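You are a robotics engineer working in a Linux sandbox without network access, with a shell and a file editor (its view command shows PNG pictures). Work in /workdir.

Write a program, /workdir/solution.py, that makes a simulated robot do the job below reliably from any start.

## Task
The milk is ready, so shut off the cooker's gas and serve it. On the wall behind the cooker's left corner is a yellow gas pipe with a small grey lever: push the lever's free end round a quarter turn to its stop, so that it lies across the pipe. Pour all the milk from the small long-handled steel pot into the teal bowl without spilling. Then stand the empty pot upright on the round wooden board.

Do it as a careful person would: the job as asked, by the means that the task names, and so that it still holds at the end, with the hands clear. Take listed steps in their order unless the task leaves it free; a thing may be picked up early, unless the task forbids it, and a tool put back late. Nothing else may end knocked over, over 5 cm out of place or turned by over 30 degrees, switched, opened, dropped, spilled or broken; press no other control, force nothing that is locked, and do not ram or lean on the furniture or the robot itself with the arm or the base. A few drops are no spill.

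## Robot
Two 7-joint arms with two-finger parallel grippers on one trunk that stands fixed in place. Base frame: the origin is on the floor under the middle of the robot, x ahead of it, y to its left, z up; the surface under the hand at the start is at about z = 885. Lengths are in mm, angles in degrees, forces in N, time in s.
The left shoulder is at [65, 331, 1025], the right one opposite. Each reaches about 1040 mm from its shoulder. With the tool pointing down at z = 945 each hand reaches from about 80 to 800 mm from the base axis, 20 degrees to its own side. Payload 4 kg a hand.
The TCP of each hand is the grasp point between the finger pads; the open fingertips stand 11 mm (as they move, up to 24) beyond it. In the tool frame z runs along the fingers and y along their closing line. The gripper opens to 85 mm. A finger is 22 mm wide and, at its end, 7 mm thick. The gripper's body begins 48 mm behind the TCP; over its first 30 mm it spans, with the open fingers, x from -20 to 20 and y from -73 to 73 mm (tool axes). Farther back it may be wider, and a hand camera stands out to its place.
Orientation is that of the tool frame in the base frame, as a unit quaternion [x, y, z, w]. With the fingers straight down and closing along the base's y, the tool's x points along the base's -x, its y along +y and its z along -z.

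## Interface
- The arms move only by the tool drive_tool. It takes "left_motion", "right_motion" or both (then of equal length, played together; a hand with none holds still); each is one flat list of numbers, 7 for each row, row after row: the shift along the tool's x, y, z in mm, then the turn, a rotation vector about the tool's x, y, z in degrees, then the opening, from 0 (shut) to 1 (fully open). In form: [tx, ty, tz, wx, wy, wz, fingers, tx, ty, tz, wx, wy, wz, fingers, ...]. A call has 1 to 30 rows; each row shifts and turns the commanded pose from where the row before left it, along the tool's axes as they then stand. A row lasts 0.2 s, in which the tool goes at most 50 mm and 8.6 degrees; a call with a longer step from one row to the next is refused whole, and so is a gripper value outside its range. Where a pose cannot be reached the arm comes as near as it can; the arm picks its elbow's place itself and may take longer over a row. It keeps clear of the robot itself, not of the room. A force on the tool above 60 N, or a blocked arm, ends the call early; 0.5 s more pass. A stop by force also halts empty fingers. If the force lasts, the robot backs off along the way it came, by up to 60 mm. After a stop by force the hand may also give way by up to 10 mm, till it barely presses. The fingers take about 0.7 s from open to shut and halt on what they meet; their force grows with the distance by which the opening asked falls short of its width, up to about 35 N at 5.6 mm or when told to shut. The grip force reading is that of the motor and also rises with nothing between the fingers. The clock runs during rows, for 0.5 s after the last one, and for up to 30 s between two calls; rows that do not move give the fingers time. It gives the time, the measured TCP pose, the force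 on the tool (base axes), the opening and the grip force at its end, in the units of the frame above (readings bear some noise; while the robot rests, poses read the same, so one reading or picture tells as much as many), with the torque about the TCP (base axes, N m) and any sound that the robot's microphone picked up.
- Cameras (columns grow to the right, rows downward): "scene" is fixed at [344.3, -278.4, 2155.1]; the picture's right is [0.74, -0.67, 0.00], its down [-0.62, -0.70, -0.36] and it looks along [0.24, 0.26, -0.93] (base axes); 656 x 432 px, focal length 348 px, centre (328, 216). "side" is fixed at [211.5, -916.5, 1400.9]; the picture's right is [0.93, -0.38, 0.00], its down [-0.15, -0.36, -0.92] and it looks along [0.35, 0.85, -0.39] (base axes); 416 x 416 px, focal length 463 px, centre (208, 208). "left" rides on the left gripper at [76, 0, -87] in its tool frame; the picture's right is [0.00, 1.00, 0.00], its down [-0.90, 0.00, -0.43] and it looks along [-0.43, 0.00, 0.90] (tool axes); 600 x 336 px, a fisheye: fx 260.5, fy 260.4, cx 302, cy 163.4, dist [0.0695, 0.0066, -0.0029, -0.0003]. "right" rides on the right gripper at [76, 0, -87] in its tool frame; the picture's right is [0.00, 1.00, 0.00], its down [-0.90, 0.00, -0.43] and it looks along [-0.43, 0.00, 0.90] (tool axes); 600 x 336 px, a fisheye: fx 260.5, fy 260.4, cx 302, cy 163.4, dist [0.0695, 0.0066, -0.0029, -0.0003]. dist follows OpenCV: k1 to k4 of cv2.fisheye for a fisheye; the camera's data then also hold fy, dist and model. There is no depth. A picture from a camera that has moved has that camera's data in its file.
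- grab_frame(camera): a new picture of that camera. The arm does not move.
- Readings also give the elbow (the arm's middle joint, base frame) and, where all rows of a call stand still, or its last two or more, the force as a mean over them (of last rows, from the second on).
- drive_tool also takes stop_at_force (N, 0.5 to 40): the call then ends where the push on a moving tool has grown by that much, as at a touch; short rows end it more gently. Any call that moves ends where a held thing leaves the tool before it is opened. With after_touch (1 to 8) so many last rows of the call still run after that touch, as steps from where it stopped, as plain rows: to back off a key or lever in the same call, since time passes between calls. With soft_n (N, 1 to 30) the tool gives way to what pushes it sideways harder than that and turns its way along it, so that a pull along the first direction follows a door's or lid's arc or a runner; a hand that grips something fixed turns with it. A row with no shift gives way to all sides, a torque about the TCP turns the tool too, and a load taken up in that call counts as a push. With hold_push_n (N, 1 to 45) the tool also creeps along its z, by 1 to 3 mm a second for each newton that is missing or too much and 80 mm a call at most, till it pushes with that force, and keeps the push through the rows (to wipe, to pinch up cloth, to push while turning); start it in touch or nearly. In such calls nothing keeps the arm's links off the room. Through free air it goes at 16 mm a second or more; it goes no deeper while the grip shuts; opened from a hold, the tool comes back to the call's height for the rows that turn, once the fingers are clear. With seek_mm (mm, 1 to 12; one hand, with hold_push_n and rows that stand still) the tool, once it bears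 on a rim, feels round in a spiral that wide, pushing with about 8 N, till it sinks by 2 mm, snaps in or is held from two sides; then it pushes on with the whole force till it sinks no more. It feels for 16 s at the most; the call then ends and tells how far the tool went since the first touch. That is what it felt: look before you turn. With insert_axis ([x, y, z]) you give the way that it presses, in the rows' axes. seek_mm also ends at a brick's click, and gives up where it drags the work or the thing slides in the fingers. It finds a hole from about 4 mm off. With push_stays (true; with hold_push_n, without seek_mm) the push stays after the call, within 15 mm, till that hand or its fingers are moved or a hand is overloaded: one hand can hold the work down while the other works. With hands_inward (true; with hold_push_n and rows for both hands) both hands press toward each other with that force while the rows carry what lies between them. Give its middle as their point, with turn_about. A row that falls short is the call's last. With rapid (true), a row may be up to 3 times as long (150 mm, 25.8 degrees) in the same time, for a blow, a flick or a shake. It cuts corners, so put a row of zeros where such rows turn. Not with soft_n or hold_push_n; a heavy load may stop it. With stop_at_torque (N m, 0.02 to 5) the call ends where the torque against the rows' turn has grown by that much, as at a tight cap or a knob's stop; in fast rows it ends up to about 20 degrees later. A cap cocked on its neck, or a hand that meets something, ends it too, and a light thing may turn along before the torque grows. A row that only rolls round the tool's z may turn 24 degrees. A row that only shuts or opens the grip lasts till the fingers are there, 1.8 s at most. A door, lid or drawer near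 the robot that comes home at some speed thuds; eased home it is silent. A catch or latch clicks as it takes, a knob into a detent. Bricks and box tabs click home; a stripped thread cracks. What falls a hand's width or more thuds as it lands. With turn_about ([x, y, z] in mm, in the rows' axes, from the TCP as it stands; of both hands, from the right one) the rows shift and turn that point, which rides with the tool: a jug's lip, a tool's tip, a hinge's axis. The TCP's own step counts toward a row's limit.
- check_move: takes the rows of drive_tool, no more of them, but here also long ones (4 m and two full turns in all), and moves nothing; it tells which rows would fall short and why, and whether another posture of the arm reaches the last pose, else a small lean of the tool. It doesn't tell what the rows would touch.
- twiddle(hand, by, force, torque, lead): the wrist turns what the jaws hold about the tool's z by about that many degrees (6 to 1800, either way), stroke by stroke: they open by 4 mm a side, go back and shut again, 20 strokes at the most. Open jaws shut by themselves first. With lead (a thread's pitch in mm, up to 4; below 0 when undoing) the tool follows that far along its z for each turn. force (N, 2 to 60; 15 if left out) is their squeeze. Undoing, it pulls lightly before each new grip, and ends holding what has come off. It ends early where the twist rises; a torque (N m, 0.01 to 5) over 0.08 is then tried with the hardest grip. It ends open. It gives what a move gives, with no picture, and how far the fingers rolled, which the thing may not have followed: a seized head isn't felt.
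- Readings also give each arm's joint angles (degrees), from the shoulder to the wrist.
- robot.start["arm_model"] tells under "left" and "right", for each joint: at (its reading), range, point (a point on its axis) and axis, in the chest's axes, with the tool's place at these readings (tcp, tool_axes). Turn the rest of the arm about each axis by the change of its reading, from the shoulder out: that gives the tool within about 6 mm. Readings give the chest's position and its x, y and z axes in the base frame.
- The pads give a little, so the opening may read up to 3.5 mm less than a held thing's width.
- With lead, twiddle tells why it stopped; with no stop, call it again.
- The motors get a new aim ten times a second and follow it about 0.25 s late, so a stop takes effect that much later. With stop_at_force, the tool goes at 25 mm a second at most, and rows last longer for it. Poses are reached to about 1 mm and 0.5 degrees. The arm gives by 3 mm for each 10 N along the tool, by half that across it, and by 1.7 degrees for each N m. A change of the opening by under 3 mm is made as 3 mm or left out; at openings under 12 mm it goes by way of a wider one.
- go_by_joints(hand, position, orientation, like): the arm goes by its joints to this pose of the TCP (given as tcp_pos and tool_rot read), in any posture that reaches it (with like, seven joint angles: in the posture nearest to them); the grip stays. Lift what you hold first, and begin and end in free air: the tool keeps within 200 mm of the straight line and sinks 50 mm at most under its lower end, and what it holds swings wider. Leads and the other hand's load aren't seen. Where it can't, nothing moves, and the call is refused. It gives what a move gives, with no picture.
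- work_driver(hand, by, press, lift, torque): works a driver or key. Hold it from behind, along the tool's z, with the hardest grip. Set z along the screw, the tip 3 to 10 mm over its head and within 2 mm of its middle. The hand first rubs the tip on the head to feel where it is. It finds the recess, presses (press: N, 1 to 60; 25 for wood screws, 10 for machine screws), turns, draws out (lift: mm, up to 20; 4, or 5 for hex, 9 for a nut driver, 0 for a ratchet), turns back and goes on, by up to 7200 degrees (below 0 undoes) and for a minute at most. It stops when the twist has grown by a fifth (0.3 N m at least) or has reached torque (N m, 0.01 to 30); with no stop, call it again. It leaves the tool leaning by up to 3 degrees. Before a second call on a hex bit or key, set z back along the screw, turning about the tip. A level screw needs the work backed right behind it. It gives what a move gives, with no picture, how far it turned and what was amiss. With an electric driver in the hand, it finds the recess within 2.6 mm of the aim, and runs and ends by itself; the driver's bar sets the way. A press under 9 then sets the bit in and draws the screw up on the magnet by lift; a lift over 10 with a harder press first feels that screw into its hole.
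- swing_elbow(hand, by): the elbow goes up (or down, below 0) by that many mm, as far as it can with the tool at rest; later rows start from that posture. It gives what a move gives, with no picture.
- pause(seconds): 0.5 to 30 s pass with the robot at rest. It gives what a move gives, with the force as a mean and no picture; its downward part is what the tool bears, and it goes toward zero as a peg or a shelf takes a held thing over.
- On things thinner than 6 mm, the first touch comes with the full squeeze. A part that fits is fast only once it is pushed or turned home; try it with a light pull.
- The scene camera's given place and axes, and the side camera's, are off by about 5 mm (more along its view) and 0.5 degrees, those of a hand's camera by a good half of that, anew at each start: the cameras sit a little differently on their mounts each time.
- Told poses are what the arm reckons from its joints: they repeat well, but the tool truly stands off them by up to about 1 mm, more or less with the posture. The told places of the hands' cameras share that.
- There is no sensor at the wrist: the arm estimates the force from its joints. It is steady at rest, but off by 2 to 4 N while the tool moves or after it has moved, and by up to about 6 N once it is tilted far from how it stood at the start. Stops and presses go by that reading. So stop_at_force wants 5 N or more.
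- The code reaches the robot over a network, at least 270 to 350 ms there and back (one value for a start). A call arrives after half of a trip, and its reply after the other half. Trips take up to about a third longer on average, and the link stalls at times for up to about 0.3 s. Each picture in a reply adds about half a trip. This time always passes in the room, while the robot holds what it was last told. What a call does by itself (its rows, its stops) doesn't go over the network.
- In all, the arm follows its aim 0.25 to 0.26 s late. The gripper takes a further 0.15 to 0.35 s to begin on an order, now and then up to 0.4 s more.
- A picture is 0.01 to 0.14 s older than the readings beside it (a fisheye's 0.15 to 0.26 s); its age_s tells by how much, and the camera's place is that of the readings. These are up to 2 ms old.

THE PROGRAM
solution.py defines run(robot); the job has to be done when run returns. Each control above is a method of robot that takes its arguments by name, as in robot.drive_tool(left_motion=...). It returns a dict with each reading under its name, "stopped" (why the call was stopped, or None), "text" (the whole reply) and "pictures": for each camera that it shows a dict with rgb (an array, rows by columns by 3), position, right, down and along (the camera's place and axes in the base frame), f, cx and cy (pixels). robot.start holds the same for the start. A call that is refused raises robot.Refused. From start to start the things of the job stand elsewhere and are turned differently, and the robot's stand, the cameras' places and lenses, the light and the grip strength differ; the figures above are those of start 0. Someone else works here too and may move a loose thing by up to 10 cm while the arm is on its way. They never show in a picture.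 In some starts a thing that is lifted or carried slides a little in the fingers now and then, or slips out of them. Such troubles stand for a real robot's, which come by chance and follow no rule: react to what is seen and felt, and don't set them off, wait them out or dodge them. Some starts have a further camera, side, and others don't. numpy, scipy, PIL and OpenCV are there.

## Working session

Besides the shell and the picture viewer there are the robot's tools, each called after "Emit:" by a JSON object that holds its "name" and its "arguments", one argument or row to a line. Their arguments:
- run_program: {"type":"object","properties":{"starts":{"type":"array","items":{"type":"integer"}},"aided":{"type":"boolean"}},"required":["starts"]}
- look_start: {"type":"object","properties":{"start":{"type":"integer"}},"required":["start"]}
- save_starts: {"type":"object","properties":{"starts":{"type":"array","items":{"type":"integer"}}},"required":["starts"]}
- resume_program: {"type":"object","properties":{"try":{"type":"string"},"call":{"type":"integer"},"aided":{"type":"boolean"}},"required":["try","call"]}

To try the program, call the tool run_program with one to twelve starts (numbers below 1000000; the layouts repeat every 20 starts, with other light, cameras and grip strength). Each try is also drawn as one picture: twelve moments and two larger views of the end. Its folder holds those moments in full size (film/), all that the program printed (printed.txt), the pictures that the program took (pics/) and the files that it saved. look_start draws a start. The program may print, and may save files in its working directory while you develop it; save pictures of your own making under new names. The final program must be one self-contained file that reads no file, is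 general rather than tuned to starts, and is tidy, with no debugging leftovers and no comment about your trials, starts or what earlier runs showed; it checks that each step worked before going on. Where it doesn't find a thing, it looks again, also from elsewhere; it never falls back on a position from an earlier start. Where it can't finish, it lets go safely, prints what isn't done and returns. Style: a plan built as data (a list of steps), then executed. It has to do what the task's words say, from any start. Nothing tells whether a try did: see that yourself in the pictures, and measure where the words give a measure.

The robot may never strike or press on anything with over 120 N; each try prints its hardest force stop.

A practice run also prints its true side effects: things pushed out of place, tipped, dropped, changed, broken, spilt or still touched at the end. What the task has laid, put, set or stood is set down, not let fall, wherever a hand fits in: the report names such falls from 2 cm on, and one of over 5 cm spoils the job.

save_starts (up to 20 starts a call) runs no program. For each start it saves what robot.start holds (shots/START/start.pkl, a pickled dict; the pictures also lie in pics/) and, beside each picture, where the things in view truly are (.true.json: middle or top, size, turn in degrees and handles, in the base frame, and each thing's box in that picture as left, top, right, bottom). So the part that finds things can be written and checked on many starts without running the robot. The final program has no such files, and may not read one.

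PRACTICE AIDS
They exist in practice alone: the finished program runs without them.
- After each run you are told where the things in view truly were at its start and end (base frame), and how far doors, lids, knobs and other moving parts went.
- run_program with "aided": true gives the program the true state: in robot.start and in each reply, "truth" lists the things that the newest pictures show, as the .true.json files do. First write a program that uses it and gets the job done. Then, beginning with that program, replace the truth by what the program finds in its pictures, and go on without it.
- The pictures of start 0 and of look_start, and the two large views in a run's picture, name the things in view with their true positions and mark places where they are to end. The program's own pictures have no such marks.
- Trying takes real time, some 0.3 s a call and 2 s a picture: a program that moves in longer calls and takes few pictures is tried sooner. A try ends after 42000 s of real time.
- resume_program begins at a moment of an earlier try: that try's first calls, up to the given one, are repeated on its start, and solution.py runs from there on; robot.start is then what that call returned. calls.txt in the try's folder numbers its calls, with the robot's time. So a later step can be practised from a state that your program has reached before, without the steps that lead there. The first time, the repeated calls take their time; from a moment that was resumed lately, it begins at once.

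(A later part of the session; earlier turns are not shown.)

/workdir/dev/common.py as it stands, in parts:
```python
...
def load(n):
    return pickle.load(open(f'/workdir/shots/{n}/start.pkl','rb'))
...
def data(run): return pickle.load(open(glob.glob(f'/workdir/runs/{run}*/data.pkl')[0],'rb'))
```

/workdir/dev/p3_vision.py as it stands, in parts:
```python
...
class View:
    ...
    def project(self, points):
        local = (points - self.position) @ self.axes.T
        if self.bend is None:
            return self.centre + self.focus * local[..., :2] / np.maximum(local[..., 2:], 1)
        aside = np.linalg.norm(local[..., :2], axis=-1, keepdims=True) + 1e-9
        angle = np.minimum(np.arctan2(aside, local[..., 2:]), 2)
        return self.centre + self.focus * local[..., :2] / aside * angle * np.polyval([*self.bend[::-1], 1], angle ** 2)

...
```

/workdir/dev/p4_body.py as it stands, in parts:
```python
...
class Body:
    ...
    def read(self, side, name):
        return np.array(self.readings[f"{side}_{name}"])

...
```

Emit:
{"name": "run_program", "arguments": {
  "starts": [40,41,44,46,47,51,56,57]
}}

```text
start 40: the program ran to its end; ended at 170 s after 85 calls; force stops 0; side effects: none; picture: runs/023_start40/film.png
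truly, at the start (base frame, mm): cooker gas valve middle [828.0, 510.0, 1035.0], turned to 90.0 degrees (shut 0.0, open 90.0); small pot middle [685.0, -40.0, 948.0], turned 0.0 degrees; bowl middle [398.0, -382.0, 922.0], turned 47.0 degrees; round serving board middle [621.0, -332.0, 898.0], turned -20.0 degrees; french door lever middle [220.0, 576.0, 930.0], turned to -0.0 degrees (shut 0.0, open 40.0); right french door middle [494.0, 605.0, 972.0], turned to 96.0 degrees (shut 0.0, open 100.0); front right burner knob middle [290.0, -100.0, 815.0], turned to 0.0 degrees (shut 0.0, open 160.0); ignition button middle [296.0, -30.0, 815.0], slid to -0.0 (shut 0.0, open 4.0); kettle lid middle [457.0, 243.0, 1022.0], turned 80.0 degrees; stove kettle middle [455.0, 230.0, 1002.0], turned 80.0 degrees
truly, at the end (base frame, mm): cooker gas valve middle [828.0, 495.0, 1020.0], turned to -0.0 degrees (shut 0.0, open 90.0); small pot middle [624.0, -333.0, 939.0], turned 0.0 degrees; bowl middle [398.0, -382.0, 922.0], turned 47.0 degrees; round serving board middle [621.0, -332.0, 898.0], turned -20.0 degrees; oil bottle middle [776.0, -390.0, 1005.0], turned -90.0 degrees; right french door middle [494.0, 605.0, 972.0], turned to 96.0 degrees (shut 0.0, open 100.0); vinegar bottle middle [776.0, -460.0, 1000.0], turned -80.0 degrees; fig jam jar middle [796.0, -545.0, 947.0], turned -90.0 degrees; kettle lid middle [457.0, 243.0, 1022.0], turned 80.0 degrees; stove kettle middle [455.0, 230.0, 1002.0], turned 80.0 degrees; pudding box middle [671.0, -625.0, 945.0], turned -80.0 degrees; small basket middle [646.0, -635.0, 933.0], turned -90.0 degrees; hand cream tube middle [621.0, -645.0, 965.0], turned -90.0 degrees; front right burner knob middle [290.0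, -100.0, 815.0], turned to 0.0 degrees (shut 0.0, open 160.0)
truly, parts that move: cooker gas valve turns from 0 (shut) to 90 (open) degrees: 90 at the start, -0 to 90 on the way, -0 at the end; french door lever turns from 0 (shut) to 40 (open) degrees: -0 at the start, -0 to -0 on the way, -0 at the end; right french door turns from 0 (shut) to 100 (open) degrees: 96 at the start, 96 to 96 on the way, 96 at the end; front right burner knob turns from 0 (shut) to 160 (open) degrees: 0 at the start, 0 to 0 on the way, 0 at the end; ignition button slides from 0 (shut) to 4 (open) mm: -0 at the start, -0 to -0 on the way, -0 at the end; back right burner knob turns from 0 (shut) to 160 (open) degrees: 0 at the start, 0 to 0 on the way, 0 at the end; back left burner knob turns from 0 (shut) to 160 (open) degrees: 0 at the start, 0 to 0 on the way, 0 at the end; detergent pump slides from 0 (shut) to 12 (open) mm: -0 at the start, -0 to -0 on the way, -0 at the end
done: find the cooker
done: shut the gas valve
done: pour the milk into the bowl
done: stand the pot on the board

start 41: the program ran to its end; ended at 167 s after 85 calls; force stops 0; side effects: none; picture: runs/023_start41/film.png
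truly, at the start (base frame, mm): cooker gas valve middle [828.0, 460.0, 1035.0], turned to 90.0 degrees (shut 0.0, open 90.0); small pot middle [685.0, -90.0, 948.0], turned 0.0 degrees; bowl middle [369.0, -368.0, 922.0], turned 180.0 degrees; round serving board middle [560.0, -360.0, 898.0], turned -90.0 degrees; french door lever middle [220.0, 526.0, 930.0], turned to -0.0 degrees (shut 0.0, open 40.0); kettle lid middle [457.0, 193.0, 1022.0], turned 80.0 degrees; right french door middle [494.0, 555.0, 972.0], turned to 96.0 degrees (shut 0.0, open 100.0); stove kettle middle [455.0, 180.0, 1002.0], turned 80.0 degrees; ignition button middle [296.0, -80.0, 815.0], slid to -0.0 (shut 0.0, open 4.0); front right burner knob middle [290.0, -150.0, 815.0], turned to 0.0 degrees (shut 0.0, open 160.0); back right burner knob middle [290.0, 15.0, 815.0], turned to 0.0 degrees (shut 0.0, open 160.0)
truly, at the end (base frame, mm): cooker gas valve middle [828.0, 445.0, 1020.0], turned to -0.0 degrees (shut 0.0, open 90.0); small pot middle [563.0, -360.0, 939.0], turned -29.0 degrees; bowl middle [369.0, -368.0, 922.0], turned 180.0 degrees; round serving board middle [560.0, -360.0, 898.0], turned -90.0 degrees; oil bottle middle [700.0, -440.0, 1005.0], turned -90.0 degrees; right french door middle [494.0, 555.0, 972.0], turned to 96.0 degrees (shut 0.0, open 100.0); vinegar bottle middle [700.0, -510.0, 1000.0], turned -80.0 degrees; kettle lid middle [457.0, 193.0, 1022.0], turned 80.0 degrees; fig jam jar middle [720.0, -595.0, 947.0], turned -90.0 degrees; front right burner knob middle [290.0, -150.0, 815.0], turned to 0.0 degrees (shut 0.0, open 160.0); stove kettle middle [455.0, 180.0, 1002.0], turned 80.0 degrees; ignition button middle [296.0, -80.0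, 815.0], slid to -0.0 (shut 0.0, open 4.0); pudding box middle [595.0, -675.0, 945.0], turned -80.0 degrees; small basket middle [570.0, -685.0, 933.0], turned -90.0 degrees; hand cream tube middle [545.0, -695.0, 965.0], turned -90.0 degrees
truly, parts that move: cooker gas valve turns from 0 (shut) to 90 (open) degrees: 90 at the start, -0 to 90 on the way, -0 at the end; french door lever turns from 0 (shut) to 40 (open) degrees: -0 at the start, -0 to -0 on the way, -0 at the end; right french door turns from 0 (shut) to 100 (open) degrees: 96 at the start, 96 to 96 on the way, 96 at the end; ignition button slides from 0 (shut) to 4 (open) mm: -0 at the start, -0 to -0 on the way, -0 at the end; front right burner knob turns from 0 (shut) to 160 (open) degrees: 0 at the start, 0 to 0 on the way, 0 at the end; back right burner knob turns from 0 (shut) to 160 (open) degrees: 0 at the start, 0 to 0 on the way, 0 at the end; back left burner knob turns from 0 (shut) to 160 (open) degrees: 0 at the start, 0 to 0 on the way, 0 at the end; detergent pump slides from 0 (shut) to 12 (open) mm: -0 at the start, -0 to -0 on the way, -0 at the end
done: find the cooker
done: shut the gas valve
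done: pour the milk into the bowl
done: stand the pot on the board

start 44: the program ran to its end; ended at 191 s after 97 calls; force stops 0; side effects: none; picture: runs/023_start44/film.png
truly, at the start (base frame, mm): cooker gas valve middle [778.0, 460.0, 1035.0], turned to 90.0 degrees (shut 0.0, open 90.0); small pot middle [635.0, -90.0, 948.0], turned 0.0 degrees; bowl middle [382.0, -482.0, 922.0], turned -18.0 degrees; round serving board middle [615.0, -319.0, 898.0], turned 84.0 degrees; kettle lid middle [407.0, 193.0, 1022.0], turned 80.0 degrees; stove kettle middle [405.0, 180.0, 1002.0], turned 80.0 degrees; front left burner knob middle [240.0, 180.0, 815.0], turned to 0.0 degrees (shut 0.0, open 160.0); front right burner knob middle [240.0, -150.0, 815.0], turned to 0.0 degrees (shut 0.0, open 160.0); back left burner knob middle [240.0, 110.0, 815.0], turned to 0.0 degrees (shut 0.0, open 160.0); ignition button middle [246.0, -80.0, 815.0], slid to -0.0 (shut 0.0, open 4.0); oven knob middle [240.0, 265.0, 815.0], turned to 0.0 degrees (shut 0.0, open 210.0); back right burner knob middle [240.0, 15.0, 815.0], turned to 0.0 degrees (shut 0.0, open 160.0)
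truly, at the end (base frame, mm): cooker gas valve middle [778.0, 445.0, 1020.0], turned to -0.0 degrees (shut 0.0, open 90.0); small pot middle [617.0, -322.0, 939.0], turned -44.0 degrees; bowl middle [382.0, -482.0, 922.0], turned -18.0 degrees; round serving board middle [615.0, -319.0, 898.0], turned 84.0 degrees; oil bottle middle [745.0, -440.0, 1005.0], turned -90.0 degrees; right french door middle [444.0, 555.0, 972.0], turned to 96.0 degrees (shut 0.0, open 100.0); vinegar bottle middle [745.0, -510.0, 1000.0], turned -80.0 degrees; kettle lid middle [407.0, 193.0, 1022.0], turned 80.0 degrees; fig jam jar middle [765.0, -595.0, 947.0], turned -90.0 degrees; stove kettle middle [405.0, 180.0, 1002.0], turned 80.0 degrees; pudding box middle [640.0, -675.0, 945.0], turned -80.0 degrees
truly, parts that move: cooker gas valve turns from 0 (shut) to 90 (open) degrees: 90 at the start, -0 to 90 on the way, -0 at the end; front left burner knob turns from 0 (shut) to 160 (open) degrees: 0 at the start, 0 to 0 on the way, 0 at the end; front right burner knob turns from 0 (shut) to 160 (open) degrees: 0 at the start, 0 to 0 on the way, 0 at the end; back left burner knob turns from 0 (shut) to 160 (open) degrees: 0 at the start, 0 to 0 on the way, 0 at the end; ignition button slides from 0 (shut) to 4 (open) mm: -0 at the start, -0 to -0 on the way, -0 at the end; oven knob turns from 0 (shut) to 210 (open) degrees: 0 at the start, 0 to 0 on the way, 0 at the end; back right burner knob turns from 0 (shut) to 160 (open) degrees: 0 at the start, 0 to 0 on the way, 0 at the end; right french door turns from 0 (shut) to 100 (open) degrees: 96 at the start, 96 to 96 on the way, 96 at the end
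done: find the cooker
done: shut the gas valve
done: pour the milk into the bowl
  trouble: the pot met something before it was down
done: stand the pot on the board

start 46: the program ran to its end; ended at 187 s after 90 calls; force stops 0; side effects: none; picture: runs/023_start46/film.png
truly, at the start (base frame, mm): cooker gas valve middle [878.0, 460.0, 1035.0], turned to 90.0 degrees (shut 0.0, open 90.0); small pot middle [735.0, -90.0, 948.0], turned 0.0 degrees; bowl middle [421.0, -433.0, 922.0], turned -20.0 degrees; round serving board middle [616.0, -492.0, 898.0], turned 179.0 degrees; french door lever middle [270.0, 526.0, 930.0], turned to -0.0 degrees (shut 0.0, open 40.0); front right burner knob middle [340.0, -150.0, 815.0], turned to 0.0 degrees (shut 0.0, open 160.0); ignition button middle [346.0, -80.0, 815.0], slid to -0.0 (shut 0.0, open 4.0); kettle lid middle [507.0, 193.0, 1022.0], turned 80.0 degrees; right french door middle [544.0, 555.0, 972.0], turned to 96.0 degrees (shut 0.0, open 100.0); stove kettle middle [505.0, 180.0, 1002.0], turned 80.0 degrees; back right burner knob middle [340.0, 15.0, 815.0], turned to 0.0 degrees (shut 0.0, open 160.0)
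truly, at the end (base frame, mm): cooker gas valve middle [878.0, 445.0, 1020.0], turned to -0.0 degrees (shut 0.0, open 90.0); small pot middle [621.0, -499.0, 939.0], turned 16.0 degrees; bowl middle [421.0, -433.0, 922.0], turned -20.0 degrees; round serving board middle [616.0, -492.0, 898.0], turned 179.0 degrees; oil bottle middle [812.0, -440.0, 1005.0], turned -90.0 degrees; vinegar bottle middle [812.0, -510.0, 1000.0], turned -80.0 degrees; right french door middle [544.0, 555.0, 972.0], turned to 96.0 degrees (shut 0.0, open 100.0); hand cream tube middle [657.0, -695.0, 965.0], turned -90.0 degrees; pudding box middle [707.0, -675.0, 945.0], turned -80.0 degrees; small basket middle [682.0, -685.0, 933.0], turned -90.0 degrees; detergent pump middle [494.0, -722.0, 1220.0], slid to -0.0 (shut 0.0, open 12.0); fig jam jar middle [832.0, -595.0, 947.0], turned -90.0 degrees; pot curtain middle [365.0, -478.0, 802.0], slid to 0.0 (shut 0.0, open 43.0); kettle lid middle [507.0, 193.0, 1022.0], turned 80.0 degrees; stove kettle middle [505.0, 180.0, 1002.0], turned 80.0 degrees; water heater gas valve middle [878.0, -720.0, 1105.0], turned to 90.0 degrees (shut 0.0, open 90.0)
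truly, parts that move: cooker gas valve turns from 0 (shut) to 90 (open) degrees: 90 at the start, -0 to 90 on the way, -0 at the end; french door lever turns from 0 (shut) to 40 (open) degrees: -0 at the start, -0 to -0 on the way, -0 at the end; front right burner knob turns from 0 (shut) to 160 (open) degrees: 0 at the start, 0 to 0 on the way, 0 at the end; ignition button slides from 0 (shut) to 4 (open) mm: -0 at the start, -0 to -0 on the way, -0 at the end; right french door turns from 0 (shut) to 100 (open) degrees: 96 at the start, 96 to 96 on the way, 96 at the end; back right burner knob turns from 0 (shut) to 160 (open) degrees: 0 at the start, 0 to 0 on the way, 0 at the end; back left burner knob turns from 0 (shut) to 160 (open) degrees: 0 at the start, 0 to 0 on the way, 0 at the end; pot curtain slides from 0 (shut) to 43 (open) mm: 0 at the start, 0 to 0 on the way, 0 at the end
done: find the cooker
done: shut the gas valve
done: pour the milk into the bowl
done: stand the pot on the board

start 47: the program ran to its end; ended at 165 s after 84 calls; force stops 0; side effects: none; picture: runs/023_start47/film.png
truly, at the start (base frame, mm): cooker gas valve middle [778.0, 510.0, 1035.0], turned to 90.0 degrees (shut 0.0, open 90.0); small pot middle [635.0, -40.0, 948.0], turned 0.0 degrees; bowl middle [341.0, -376.0, 922.0], turned 81.0 degrees; round serving board middle [608.0, -387.0, 898.0], turned 89.0 degrees; kettle lid middle [407.0, 243.0, 1022.0], turned 80.0 degrees; stove kettle middle [405.0, 230.0, 1002.0], turned 80.0 degrees; front right burner knob middle [240.0, -100.0, 815.0], turned to 0.0 degrees (shut 0.0, open 160.0); ignition button middle [246.0, -30.0, 815.0], slid to -0.0 (shut 0.0, open 4.0); back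 left burner knob middle [240.0, 160.0, 815.0], turned to 0.0 degrees (shut 0.0, open 160.0); front left burner knob middle [240.0, 230.0, 815.0], turned to 0.0 degrees (shut 0.0, open 160.0); back right burner knob middle [240.0, 65.0, 815.0], turned to 0.0 degrees (shut 0.0, open 160.0)
truly, at the end (base frame, mm): cooker gas valve middle [778.0, 495.0, 1020.0], turned to -0.0 degrees (shut 0.0, open 90.0); small pot middle [609.0, -388.0, 939.0], turned 17.0 degrees; bowl middle [341.0, -376.0, 922.0], turned 81.0 degrees; round serving board middle [608.0, -387.0, 898.0], turned 89.0 degrees; oil bottle middle [741.0, -390.0, 1005.0], turned -90.0 degrees; vinegar bottle middle [741.0, -460.0, 1000.0], turned -80.0 degrees; right french door middle [444.0, 605.0, 972.0], turned to 96.0 degrees (shut 0.0, open 100.0); pudding box middle [636.0, -625.0, 945.0], turned -80.0 degrees; fig jam jar middle [761.0, -545.0, 947.0], turned -90.0 degrees; small basket middle [611.0, -635.0, 933.0], turned -90.0 degrees; hand cream tube middle [586.0, -645.0, 965.0], turned -90.0 degrees; kettle lid middle [407.0, 243.0, 1022.0], turned 80.0 degrees; stove kettle middle [405.0, 230.0, 1002.0], turned 80.0 degrees; detergent pump middle [394.0, -672.0, 1220.0], slid to -0.0 (shut 0.0, open 12.0); water heater gas valve middle [778.0, -670.0, 1105.0], turned to 90.0 degrees (shut 0.0, open 90.0)
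truly, parts that move: cooker gas valve turns from 0 (shut) to 90 (open) degrees: 90 at the start, -0 to 90 on the way, -0 at the end; front right burner knob turns from 0 (shut) to 160 (open) degrees: 0 at the start, 0 to 0 on the way, 0 at the end; ignition button slides from 0 (shut) to 4 (open) mm: -0 at the start, -0 to -0 on the way, -0 at the end; back left burner knob turns from 0 (shut) to 160 (open) degrees: 0 at the start, 0 to 0 on the way, 0 at the end; front left burner knob turns from 0 (shut) to 160 (open) degrees: 0 at the start, 0 to 0 on the way, 0 at the end; back right burner knob turns from 0 (shut) to 160 (open) degrees: 0 at the start, 0 to 0 on the way, 0 at the end; oven knob turns from 0 (shut) to 210 (open) degrees: 0 at the start, 0 to 0 on the way, 0 at the end; right french door turns from 0 (shut) to 100 (open) degrees: 96 at the start, 96 to 96 on the way, 96 at the end
done: find the cooker
done: shut the gas valve
done: pour the milk into the bowl
done: stand the pot on the board

start 51: the program ran to its end; ended at 160 s after 83 calls; force stops 0; side effects: none; picture: runs/023_start51/film.png
truly, at the start (base frame, mm): cooker gas valve middle [828.0, 460.0, 1035.0], turned to 90.0 degrees (shut 0.0, open 90.0); small pot middle [685.0, -90.0, 948.0], turned 0.0 degrees; bowl middle [461.0, -375.0, 922.0], turned 146.0 degrees; round serving board middle [671.0, -322.0, 898.0], turned 7.0 degrees; french door lever middle [220.0, 526.0, 930.0], turned to -0.0 degrees (shut 0.0, open 40.0); kettle lid middle [457.0, 193.0, 1022.0], turned 80.0 degrees; stove kettle middle [455.0, 180.0, 1002.0], turned 80.0 degrees; right french door middle [494.0, 555.0, 972.0], turned to 96.0 degrees (shut 0.0, open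 100.0); ignition button middle [296.0, -80.0, 815.0], slid to -0.0 (shut 0.0, open 4.0); front right burner knob middle [290.0, -150.0, 815.0], turned to 0.0 degrees (shut 0.0, open 160.0); back right burner knob middle [290.0, 15.0, 815.0], turned to 0.0 degrees (shut 0.0, open 160.0); back left burner knob middle [290.0, 110.0, 815.0], turned to 0.0 degrees (shut 0.0, open 160.0)
truly, at the end (base frame, mm): cooker gas valve middle [828.0, 445.0, 1020.0], turned to -0.0 degrees (shut 0.0, open 90.0); small pot middle [675.0, -322.0, 939.0], turned -29.0 degrees; bowl middle [461.0, -375.0, 922.0], turned 146.0 degrees; round serving board middle [671.0, -322.0, 898.0], turned 7.0 degrees; oil bottle middle [808.0, -440.0, 1005.0], turned -90.0 degrees; right french door middle [494.0, 555.0, 972.0], turned to 96.0 degrees (shut 0.0, open 100.0); vinegar bottle middle [808.0, -510.0, 1000.0], turned -80.0 degrees; kettle lid middle [457.0, 193.0, 1022.0], turned 80.0 degrees; stove kettle middle [455.0, 180.0, 1002.0], turned 80.0 degrees; fig jam jar middle [828.0, -595.0, 947.0], turned -90.0 degrees
truly, parts that move: cooker gas valve turns from 0 (shut) to 90 (open) degrees: 90 at the start, -0 to 90 on the way, -0 at the end; french door lever turns from 0 (shut) to 40 (open) degrees: -0 at the start, -0 to -0 on the way, -0 at the end; right french door turns from 0 (shut) to 100 (open) degrees: 96 at the start, 96 to 96 on the way, 96 at the end; ignition button slides from 0 (shut) to 4 (open) mm: -0 at the start, -0 to -0 on the way, -0 at the end; front right burner knob turns from 0 (shut) to 160 (open) degrees: 0 at the start, 0 to 0 on the way, 0 at the end; back right burner knob turns from 0 (shut) to 160 (open) degrees: 0 at the start, 0 to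 0 on the way, 0 at the end; back left burner knob turns from 0 (shut) to 160 (open) degrees: 0 at the start, 0 to 0 on the way, 0 at the end; front left burner knob turns from 0 (shut) to 160 (open) degrees: 0 at the start, 0 to 0 on the way, 0 at the end
done: find the cooker
done: shut the gas valve
done: pour the milk into the bowl
done: stand the pot on the board

start 56: the program ran to its end; ended at 197 s after 93 calls; force stops 0; side effects: none; picture: runs/023_start56/film.png
truly, at the start (base frame, mm): cooker gas valve middle [978.0, 260.0, 1035.0], turned to 90.0 degrees (shut 0.0, open 90.0); small pot middle [835.0, -290.0, 948.0], turned 0.0 degrees; bowl middle [513.0, -583.0, 922.0], turned 113.0 degrees; round serving board middle [807.0, -560.0, 898.0], turned -90.0 degrees; french door lever middle [370.0, 326.0, 930.0], turned to -0.0 degrees (shut 0.0, open 40.0); kettle lid middle [607.0, -7.0, 1022.0], turned 80.0 degrees; stove kettle middle [605.0, -20.0, 1002.0], turned 80.0 degrees; back right burner knob middle [440.0, -185.0, 815.0], turned to 0.0 degrees (shut 0.0, open 160.0); right french door middle [644.0, 355.0, 972.0], turned to 96.0 degrees (shut 0.0, open 100.0); ignition button middle [446.0, -280.0, 815.0], slid to -0.0 (shut 0.0, open 4.0); back left burner knob middle [440.0, -90.0, 815.0], turned to 0.0 degrees (shut 0.0, open 160.0); front right burner knob middle [440.0, -350.0, 815.0], turned to 0.0 degrees (shut 0.0, open 160.0); front left burner knob middle [440.0, -20.0, 815.0], turned to 0.0 degrees (shut 0.0, open 160.0)
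truly, at the end (base frame, mm): cooker gas valve middle [978.0, 245.0, 1020.0], turned to -0.0 degrees (shut 0.0, open 90.0); small pot middle [813.0, -560.0, 939.0], turned -15.0 degrees; bowl middle [513.0, -583.0, 922.0], turned 113.0 degrees; round serving board middle [807.0, -560.0, 898.0], turned -90.0 degrees; oil bottle middle [947.0, -640.0, 1005.0], turned -90.0 degrees; right french door middle [644.0, 355.0, 972.0], turned to 96.0 degrees (shut 0.0, open 100.0); vinegar bottle middle [947.0, -710.0, 1000.0], turned -80.0 degrees; kettle lid middle [607.0, -7.0, 1022.0], turned 80.0 degrees; fig jam jar middle [967.0, -795.0, 947.0], turned -90.0 degrees; stove kettle middle [605.0, -20.0, 1002.0], turned 80.0 degrees; pudding box middle [842.0, -875.0, 945.0], turned -80.0 degrees; small basket middle [817.0, -885.0, 933.0], turned -90.0 degrees; hand cream tube middle [792.0, -895.0, 965.0], turned -90.0 degrees; front right burner knob middle [440.0, -350.0, 815.0], turned to 0.0 degrees (shut 0.0, open 160.0)
truly, parts that move: cooker gas valve turns from 0 (shut) to 90 (open) degrees: 90 at the start, -0 to 90 on the way, -0 at the end; french door lever turns from 0 (shut) to 40 (open) degrees: -0 at the start, -0 to -0 on the way, -0 at the end; back right burner knob turns from 0 (shut) to 160 (open) degrees: 0 at the start, 0 to 0 on the way, 0 at the end; right french door turns from 0 (shut) to 100 (open) degrees: 96 at the start, 96 to 96 on the way, 96 at the end; ignition button slides from 0 (shut) to 4 (open) mm: -0 at the start, -0 to -0 on the way, -0 at the end; back left burner knob turns from 0 (shut) to 160 (open) degrees: 0 at the start, 0 to 0 on the way, 0 at the end; front right burner knob turns from 0 (shut) to 160 (open)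 degrees: 0 at the start, 0 to 0 on the way, 0 at the end; front left burner knob turns from 0 (shut) to 160 (open) degrees: 0 at the start, 0 to 0 on the way, 0 at the end
done: find the cooker
done: shut the gas valve
done: pour the milk into the bowl
done: stand the pot on the board

start 57: the program ran to its end; ended at 189 s after 90 calls; force stops 0; side effects: none; picture: runs/023_start57/film.png
truly, at the start (base frame, mm): cooker gas valve middle [878.0, 560.0, 1035.0], turned to 90.0 degrees (shut 0.0, open 90.0); small pot middle [735.0, 10.0, 948.0], turned 0.0 degrees; bowl middle [461.0, -414.0, 922.0], turned 100.0 degrees; round serving board middle [696.0, -214.0, 898.0], turned 106.0 degrees; french door lever middle [270.0, 626.0, 930.0], turned to -0.0 degrees (shut 0.0, open 40.0); front right burner knob middle [340.0, -50.0, 815.0], turned to 0.0 degrees (shut 0.0, open 160.0); ignition button middle [347.0, 20.0, 815.0], slid to -0.0 (shut 0.0, open 4.0); kettle lid middle [507.0, 293.0, 1022.0], turned 80.0 degrees; right french door middle [544.0, 655.0, 972.0], turned to 96.0 degrees (shut 0.0, open 100.0); back right burner knob middle [340.0, 115.0, 815.0], turned to 0.0 degrees (shut 0.0, open 160.0); stove kettle middle [505.0, 280.0, 1002.0], turned 80.0 degrees
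truly, at the end (base frame, mm): cooker gas valve middle [878.0, 545.0, 1020.0], turned to -0.0 degrees (shut 0.0, open 90.0); small pot middle [696.0, -211.0, 939.0], turned -15.0 degrees; bowl middle [461.0, -414.0, 922.0], turned 100.0 degrees; round serving board middle [696.0, -214.0, 898.0], turned 106.0 degrees; oil bottle middle [780.0, -371.0, 1005.0], turned -90.0 degrees; right french door middle [544.0, 655.0, 972.0], turned to 96.0 degrees (shut 0.0, open 100.0); vinegar bottle middle [780.0, -441.0, 1000.0], turned -80.0 degrees; kettle lid middle [507.0, 293.0, 1022.0], turned 80.0 degrees; stove kettle middle [505.0, 280.0, 1002.0], turned 80.0 degrees; fig jam jar middle [800.0, -526.0, 947.0], turned -90.0 degrees; front right burner knob middle [340.0, -50.0, 815.0], turned to 0.0 degrees (shut 0.0, open 160.0)
truly, parts that move: cooker gas valve turns from 0 (shut) to 90 (open) degrees: 90 at the start, -0 to 90 on the way, -0 at the end; french door lever turns from 0 (shut) to 40 (open) degrees: -0 at the start, -0 to -0 on the way, -0 at the end; front right burner knob turns from 0 (shut) to 160 (open) degrees: 0 at the start, 0 to 0 on the way, 0 at the end; ignition button slides from 0 (shut) to 4 (open) mm: -0 at the start, -0 to -0 on the way, -0 at the end; right french door turns from 0 (shut) to 100 (open) degrees: 96 at the start, 96 to 96 on the way, 96 at the end; back right burner knob turns from 0 (shut) to 160 (open) degrees: 0 at the start, 0 to 0 on the way, 0 at the end; back left burner knob turns from 0 (shut) to 160 (open) degrees: 0 at the start, 0 to 0 on the way, 0 at the end; detergent pump slides from 0 (shut) to 12 (open) mm: -0 at the start, -0 to -0 on the way, -0 at the end
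done: find the cooker
done: shut the gas valve
done: pour the milk into the bowl
done: stand the pot on the board
```

```bash
cd /workdir; ls runs/023_start44/film runs/023_start44/pics | head -50 | tr '\n' ' '; echo; awk '/>> carry_to_board/{f=1} f' runs/023_start44/log.txt | cut -c1-190 | sed 's/stops so far: [0-9]*//; s/q\[[^]]*\]//' | grep -v '  look' | head -40
```

```text
runs/023_start44/film: 00_0s.png 01_13s.png 02_30s.png 03_48s.png 04_77s.png 05_95s.png 06_110s.png 07_125s.png 08_143s.png 09_159s.png 10_174s.png 11_191s.png  runs/023_start44/pics: 000_left.json 000_left.png 000_right.json 000_right.png 000_scene.json 000_scene.png 000_side.json 000_side.png 001_scene.json 001_scene.png 002_right.json 002_right.png 013_left.json 013_left.png 042_left.json 042_left.png 043_right.json 043_right.png 044_scene.json 044_scene.png 063_right.json 063_right.png 066_right.json 066_right.png 070_right.json 070_right.png 072_right.json 072_right.png 073_scene.json 073_scene.png 076_right.json 076_right.png 077_scene.json 077_scene.png 081_right.json 
>> carry_to_board 
held [ 434.  -435.1 1004.3] tilt 3.0 slid [-3.9 -3.3  1.1] 
bowl [ 383.5 -486.2    0. ] 
board [ 614.3 -318.2    0. ] 
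easiest [  inf   inf   inf   inf   inf   inf   inf   inf 1233. 1187. 1189. 1200. 1220. 1242. 1261. 1284. 1303. 1310. 1330. 1348.   inf   inf   inf   inf] 
  150 r drive16 p[ 659. -292. 1037.]  dp[-0.9  1.  -1.4] F[-2.   0.8 -2.5] w6.3 
held [ 615.3 -314.6 1008.2] tilt 3.0 slid [-0.9 -1.1 -0.1] 
bowl [ 379.5 -487.3    0. ] 
board [ 615.2 -321.9    0. ] 
>> set_down 
  154 r drive6 p[ 656. -298.  995.]  dp[-0.1 -0.4  0.8] F[-0.7  2.5 -1.7] w6.3 
held [ 615.3 -322.4  964.1] tilt 0.0 slid [-0.8 -1.  -0.4] 
  157 r drive4 p[ 656. -297.  980.]  dp[ 0.4  0.3 -0.5] F[-0.9  1.7 -3. ] w6.0 
  159 r drive16 p[ 656. -296.  975.]  dp[ 0.5  1.  18.1] F[-1.9  1.6 -1.4] w5.7 stopped in row 8 (right hand): the force on the tool changed by as much a
  161 r drive13 p[ 656. -296.  975.]  dp[ 0.   0.5 17.8] F[-1.9  2.9 -2.1] w6.0 stopped in row 6 (right hand): the force on the tool changed by as much a
  163 r drive12 p[ 657. -296.  974.]  dp[ 0.7  0.8 17.4] F[-2.4  2.3 -1.9] w6.0 stopped in row 4 (right hand): the force on the tool changed by as much a
TROUBLE the pot met something before it was down 
>> recover_right 
easiest [1141.   34.   39.  186.   27.] 
  166 r drive10 p[ 656. -296. 1079.]  dp[-0.7 -0.  -0.8] F[-2.2  3.1 -1.9] w6.0 
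  168 r drive9 p[ 579. -251. 1080.]  dp[0.2 0.2 0.3] F[-1.3  3.3 -1.9] w5.1 
>> take_pot 
>> carry_to_board 
held [ 540.4 -282.2 1047.1] tilt 7.0 slid [-0.4 -8.5 -0.3] 
bowl [ 381.4 -487.2    0. ] 
board [ 615.9 -320.1    0. ] 
easiest [  inf   inf   inf   inf   inf   inf   inf 1270. 1159. 1133. 1146. 1159. 1174. 1194. 1216. 1236. 1249. 1262. 1277. 1291. 1305.   inf   inf   inf] 
  173 r drive8 p[ 656. -294. 1042.]  dp[ 0.7 -0.5 -0.3] F[-1.1  1.6 -3. ] w5.1 
held [ 616.6 -320.6 1006.8] tilt 1.0 slid [-1.5 -8.9 -0.7] 
bowl [ 378.8 -487.6    0. ] 
board [ 617.3 -321.4    0. ] 
>> set_down 
  177 r drive6 p[ 658. -294.  999.]  dp[-0.6  1.   1.1] F[-2.3  2.4 -2.2] w5.1 
held [ 616.6 -319.8  964.7] tilt 0.0 slid [-1.4 -9.3 -0.8] 
  179 r drive4 p[ 659. -296.  984.]  dp[ 0.3 -0.6 -0.6] F[-3.1  0.2 -1.9] w5.1 
  182 r drive16 p[ 658. -296.  973.]  dp[-0.5 -0.5 12.3] F[-1.8  1.4 -2.4] w5.1 stopped in row 11 (right hand): the force on the tool changed by as much 
  184 r drive3 p[ 658. -296.  974.]  dp[0.1 0.1 0.1] F[-1.   1.9 -0.9] w38.1 
  187 r drive8 p[ 640. -251. 1073.]  dp[-0.6  0.3 -0.1] F[-0.1  2.4 -0.1] w38.1 
  189 r drive3 p[ 640. -251. 1072.]  dp[ 0.3 -0.2 -0.2] F[-0.4  2.1 -0.6] w85.2 
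>> check_pot 
```

```bash
cd /workdir; cat > dev/v_end.py <<'EOF'
import sys,glob,json,cv2,numpy as np
tiles=[]
for d in sorted(sum((glob.glob(f'/workdir/runs/{a}*') for a in sys.argv[1:]),[])):
    r=sorted(glob.glob(d+'/pics/*_right.png'))[-1]; s=sorted(glob.glob(d+'/pics/*_scene.png'))[-1]
    a=cv2.imread(r)[20:320,100:500]; b=cv2.imread(s)
    f=b.astype(int); t=((np.minimum(f[...,0],f[...,1])-f[...,2])/(f.sum(-1)+30)>0.1).astype(np.uint8)
    n,lab,st,c=cv2.connectedComponentsWithStats(cv2.morphologyEx(t,cv2.MORPH_CLOSE,np.ones((5,5))))
    k=1+np.argmax(st[1:,4]*(np.abs(c[1:]-[328,216]).max(1)<200)); x,y=c[k].astype(int)
    b=cv2.resize(cv2.copyMakeBorder(b,80,80,80,80,0)[y+20:y+120,x+40:x+140],(300,300),interpolation=cv2.INTER_CUBIC)
    im=np.hstack([a,b]); cv2.putText(im,d.split('/')[-1],(5,18),0,0.6,(0,0,255),2); tiles.append(im)
if len(tiles)%2: tiles.append(tiles[0]*0)
cv2.imwrite('/workdir/out/end.png',np.vstack([np.hstack(tiles[i:i+2]) for i in range(0,len(tiles),2)]))
EOF
python3 dev/v_end.py 023
```

```text
(no output)
```

View /workdir/out/end.png

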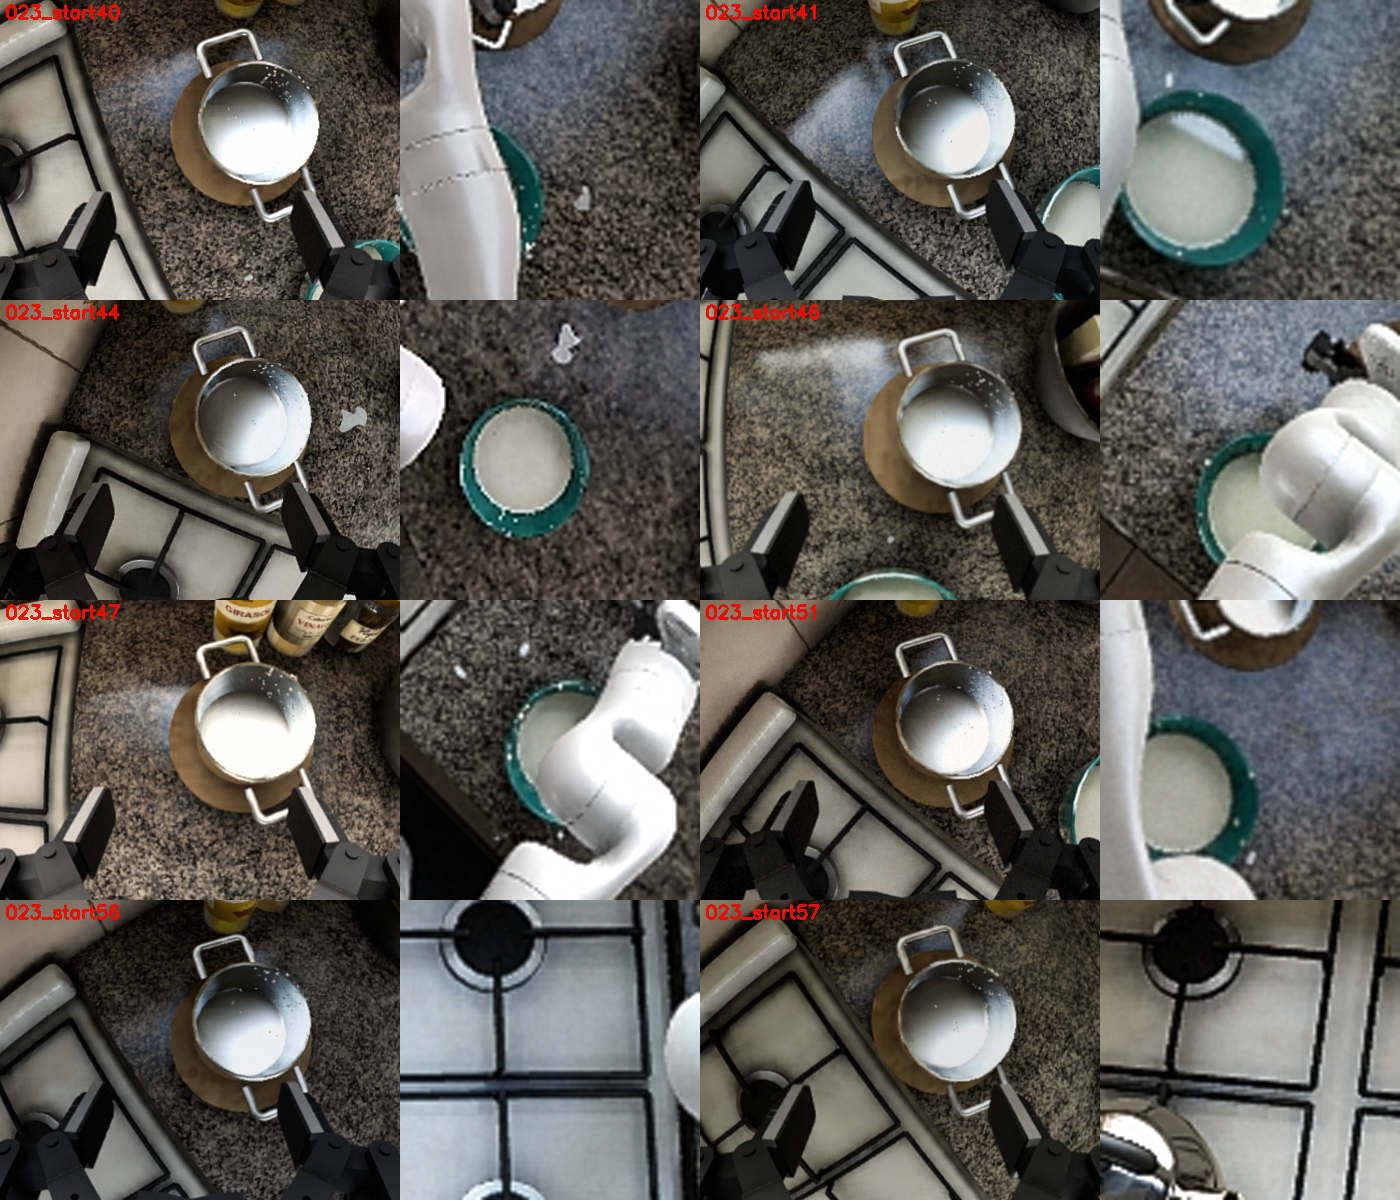

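```bash
cd /workdir; awk '/>> carry_to_bowl/{f=1} />> carry_to_board/{exit} f' runs/023_start44/log.txt | cut -c1-170 | sed 's/stops so far: [0-9]*//'; python3 - <<'EOF'
import pickle,cv2,numpy as np
D=pickle.load(open('runs/023_start44/looks.pkl','rb'))
print([(i,d['cam'],round(d['time'])) for i,d in enumerate(D)])
EOF
```

```text
>> carry_to_bowl 
  look right 9 
  look scene 10 
held [ 636.8  -89.5 1003. ] tilt 1.0 slid [-0.4 -1.2  1.3] 
bowl [ 381.  -486.4    0. ] 
board [ 616.3 -325.     0. ] 
easiest [  inf   inf 1274. 1500.   inf   inf   inf   inf   inf   inf   inf   inf   inf   inf   inf   inf   inf   inf] 
  124 r drive30 p[ 482. -430. 1045.] q[  -6   21  -23   93   41   82 -118] dp[ 0.3 -0.2  2.5] F[-2.3  3.  -4.4] w6.3 
  look right 11 
  look scene 12 
held [ 434.  -436.2 1011.9] tilt 3.0 slid [-3.2  0.1  0.9] 
bowl [ 382.3 -486.1    0. ] 
board [ 615.5 -319.4    0. ] 
>> pour 
  128 r drive5 p[ 484. -430. 1025.] q[  -5   24  -22   92   42   83 -120] dp[ 0.5 -0.2 -0.9] F[-0.9  2.  -4.3] w6.3 
  133 r drive20 p[ 396. -517. 1054.] q[-69  31  15 132 -76  95  24] dp[-0.4  0.2  0.7] F[-0.7  0.5 -2.4] w6.3 
  look right 13 
held [ 404.6 -462.8 1029.3] tilt 108.0 slid [-1.5 -3.2  1.3] 
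  138 r drive2 p[ 395. -519. 1060.] q[-70  34  14 131 -76  99  26] dp[-0.4 -0.3  0.2] F[ 0.5  0.  -3. ] w6.3 
  143 r drive20 p[ 484. -431. 1038.] q[  -8   22  -22   92   39   81 -117] dp[ 0.6 -0.1  0.3] F[ 0.5  2.4 -2.9] w6.3 
>> check_bowl 
  look right 14 
  look scene 15 
held [ 435.9 -435.  1005. ] tilt 2.0 slid [-0.3 -1.8  1.1] 
bowl [ 381.9 -486.2    0. ] 
board [ 613.1 -318.3    0. ] 
>> take_pot 
[(0, 'scene', 0), (1, 'right', 0), (2, 'left', 18), (3, 'left', 56), (4, 'right', 56), (5, 'scene', 56), (6, 'right', 100), (7, 'right', 105), (8, 'right', 112), (9, 'right', 115), (10, 'scene', 115), (11, 'right', 124), (12, 'scene', 124), (13, 'right', 133), (14, 'right', 143), (15, 'scene', 143), (16, 'right', 143), (17, 'scene', 143), (18, 'right', 150), (19, 'scene', 150), (20, 'right', 154), (21, 'right', 168), (22, 'scene', 168), (23, 'right', 173), (24, 'scene', 173), (25, 'right', 177), (26, 'right', 189), (27, 'right', 189), (28, 'scene', 189)]
```

```bash
cd /workdir; cat > dev/v_ortho.py <<'EOF'
import sys,pickle,cv2,numpy as np
G={}; exec(''.join(open('/workdir/dev/'+f).read() for f in 'p1_geometry.py p2_arms.py p3_vision.py'.split()),G)
def view(d):
    v=G['View'].__new__(G['View']); v.__dict__.update(d['view']); v.rgb=d['rgb']; return v
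def ortho(d,c,half=220,res=1.0,z=890):
    a=np.arange(-half,half,res); P=np.dstack([c[0]-a[:,None]+0*a, c[1]-a[None]+0*a[:,None], np.full((len(a),len(a)),z)])
    return cv2.remap(d['rgb'],view(d).project(P).astype(np.float32),None,cv2.INTER_CUBIC)[...,::-1]
if __name__=='__main__':
    D=pickle.load(open(f'/workdir/runs/{sys.argv[1]}/looks.pkl','rb')); c=eval(sys.argv[2])
    t=[ortho(D[i],c,220,1.25) if i>0 else cv2.resize(D[-i]['rgb'][:,132:468,::-1],(352,352)) for i in eval(sys.argv[3])]
    cv2.imwrite('/workdir/out/o.png',np.hstack(t))
EOF
python3 dev/v_ortho.py 023_start44 '(382,-482)' '[11,-13,14,28]'
```

```text
(no output)
```

View /workdir/out/o.png

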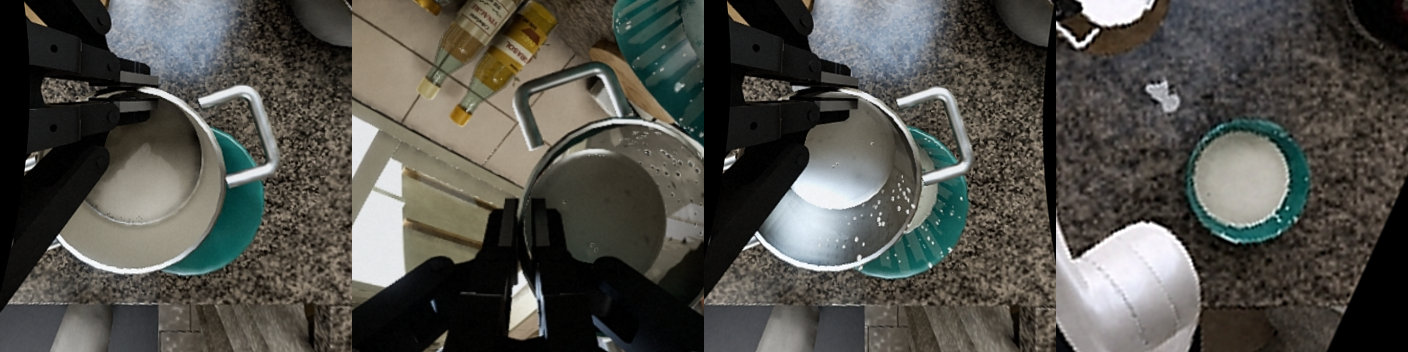

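```bash
cd /workdir; cat dev/v_diff.py; cat dev/e6.py | head -60; grep -il spil runs/*/*.txt | head; grep -h -i -o '.\{60\}spil.\{80\}' runs/01[24]*/printed.txt | head -3; ls runs/014_start21 runs/014_start21/pics; sed -n 70,84p runs/023_start44/calls.txt
```

```text
from common import *
import sys
rows=[]
for r in sys.argv[1:]:
    D={(d['tag'],d['cam']):d for d in data(r)}; ims=[]
    for cam,s,w,h in (('side',1.4,140,110),('scene',2.6,75,59)):
        a,b=D['lift',cam]['pic'],D['home',cam]['pic']; c=D['lift','scene']['truth']['bowl']['centre']
        u,v=project(a,np.add(c,[50,40,-30]))[0].astype(int)
        A,B=[cv2.GaussianBlur(x['rgb'].astype(np.float32),(0,0),.6) for x in (a,b)]
        d=(B*np.median(A/(B+1e-3))-A).min(2)
        cut=lambda im:up(np.pad(im,((200,200),(200,200),(0,0)))[v+200-h:v+200+h,u+200-w:u+200+w],s)
        vis=(b['rgb']*.55).astype(np.uint8); vis[d>18]=(255,60,60)
        ims.append(cut(vis))
    ims.append(D['away','right']['pic']['rgb'][:308,200:590])
    rows.append(label(grid(ims,3),r))
save('a.png',np.vstack(rows))
import pickle
View = lambda p: p
LOG = lambda *a: None
def rim_hold(side, dip):
    return turn(Z, side * 20) @ shift(-6, -side * 50, 62) @ pointing(0, dip)
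POT_SHAPE = [Post((0, 0), POT_RADIUS, POT_HEIGHT), Box((-HANDLE_END - 3, -HANDLE_WIDTH / 2, HANDLE_Z - 3), (HANDLE_END + 3, HANDLE_WIDTH / 2, HANDLE_Z + 3))]
def pot_gap(pts):
    out = np.linalg.norm(pts[..., :2], axis=-1) - POT_RADIUS; over = np.abs(pts[..., 2] - POT_HEIGHT / 2) - POT_HEIGHT / 2
    return np.minimum(np.hypot(np.maximum(out, 0), np.maximum(over, 0)), POT_SHAPE[1].distance(pts))
def pour_pose(bowl, toward, spout, tilt, inset, gap):
    pose = shift(*bowl[:2], BOWL_TOP) @ turn(Z, toward) @ shift(inset - BOWL_RADIUS) @ turn(Y, tilt) @ shift(-POT_RADIUS, 0, -POT_HEIGHT) @ turn(Z, -spout)
    rises = np.arange(90, 5, -0.5)
    rim = ring(BOWL_RADIUS, BOWL_TOP, 90) + (*bowl[:2], 0) - rises[:, None, None] * Z
    clear = pot_gap(place(np.linalg.inv(pose), rim)).min(1) > gap
    clear[-1] = False
    return shift(z=rises[clear.argmin()]) @ pose
INSET, GAP, H, STAGES = 70, 10, -95, [(0, 30, 10), (30, 110, 26)]
def run(robot):
    body = Body(robot); body.opening['right'] = 0; data = []; T = {}
    def look(tag, *cams):
        for cam in cams:
            r = robot.grab_frame(camera=cam); T.update({t['name']: t for t in r['truth']})
            data.append(dict(tag=tag, cam=cam, pic=r['pictures'][cam], truth=dict(T), tool={s: body.tool(s) for s in body.arms}, width=body.read('right', 'grip_width')))
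    look('lift', 'scene', 'side'); home = body.tool('right'); bowl = T['bowl']['centre']; side = -1
    hold = shift(-2, -3, 1) @ rim_hold(side, 55)
    pp = lambda t: pour_pose(bowl, H, side * 65, t, INSET, GAP) @ hold
    body.glide('right', shift(z=12) @ pp(0), 15); pass
    for a, b, n in STAGES:
        print(body.drive('right', [pp(t) for t in np.linspace(a, b, n + 1)[1:]]), body.read('right', 'contact_force'), end=' '); look(f'tilt{b}', 'right', 'side')
    robot.pause(seconds=2)
    body.drive('right', [pp(t) for t in np.linspace(STAGES[-1][1], 0, 30)[1:]]); body.glide('right', shift(z=12) @ pp(0)); pass
    body.glide('right', shift(0, 90, 60) @ pp(0)); look('away', 'right'); body.glide('right', home); look('home', 'scene', 'side')
    pickle.dump(data, open('data.pkl', 'wb'))
runs/014_start21:
calls.txt
data.pkl
film
film.png
pics
printed.txt
solution.py

runs/014_start21/pics:
052_scene.json
052_scene.png
053_side.json
053_side.png
057_right.json
057_right.png
058_side.json
058_side.png
061_right.json
061_right.png
062_side.json
062_side.png
065_right.json
065_right.png
066_side.json
066_side.png
069_right.json
069_right.png
070_side.json
070_side.png
073_right.json
073_right.png
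074_side.json
074_side.png
080_right.json
080_right.png
083_scene.json
083_scene.png
084_side.json
084_side.png
70 144.7 s grab_frame
71 145.2 s grab_frame
72 150.4 s drive_tool
73 150.7 s grab_frame
74 151.2 s grab_frame
75 154.5 s drive_tool
76 154.8 s grab_frame
77 156.8 s drive_tool
78 159.3 s drive_tool
79 161.2 s drive_tool
80 162.9 s drive_tool
81 165.8 s drive_tool
82 168.5 s drive_tool
83 168.8 s grab_frame
84 169.4 s grab_frame
```

```bash
cd /workdir/dev; python3 - <<'EOF'
from common import *
import v_ortho as V, pickle
t=[]
for r in ('012_start21','014_start21'):
    D={(d['tag'],d['cam']):d for d in data(r)}; p=D['home','scene']['pic']; c=D['lift','scene']['truth']['bowl']['centre']
    v=V.G['View'](p); d=dict(rgb=p['rgb'],view={k:getattr(v,k) for k in ('position','axes','focus','centre','bend')})
    t.append(V.ortho(d,c,220,1.25))
    p=D['home','side']['pic']
    v=V.G['View'](p); d=dict(rgb=p['rgb'],view={k:getattr(v,k) for k in ('position','axes','focus','centre','bend')})
    t.append(V.ortho(d,c,220,1.25))
cv2.imwrite('/workdir/out/o.png',np.hstack(t))
EOF
```

```text
Traceback (most recent call last):
  File "<stdin>", line 5, in <module>
KeyError: ('home', 'scene')
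```

View /workdir/out/o.png

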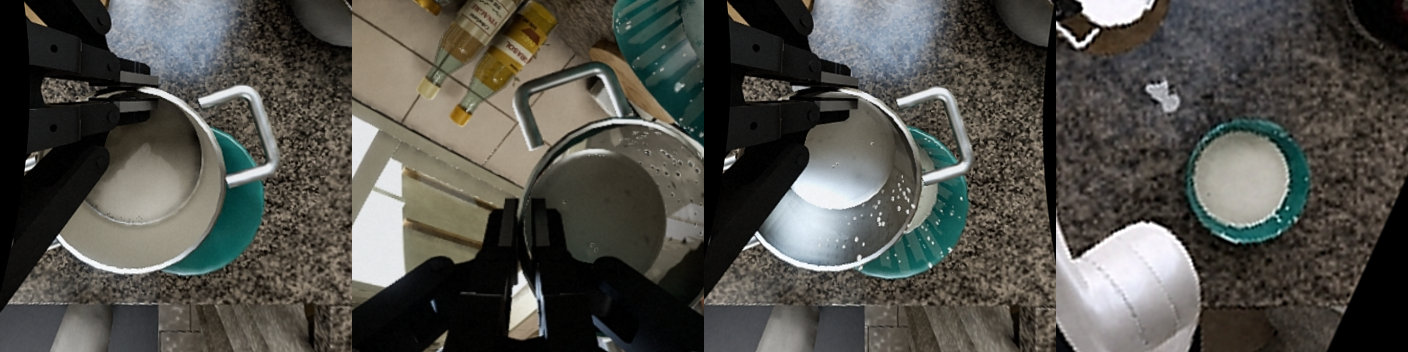

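```bash
cd /workdir/dev; python3 - <<'EOF'
from common import *
import v_ortho as V, pickle
t=[]
for r in ('014_start21',):
    D={(d['tag'],d['cam']):d for d in data(r)}; c=D['lift','scene']['truth']['bowl']['centre']
    for k in (('home','scene'),('home','side'),('away','right')):
        v=V.G['View'](D[k]['pic']); d=dict(rgb=D[k]['pic']['rgb'],view={k:getattr(v,k) for k in ('position','axes','focus','centre','bend')})
        t.append(V.ortho(d,c,220,1.25))
cv2.imwrite('/workdir/out/o.png',np.hstack(t))
EOF
```

```text
(no output)
```

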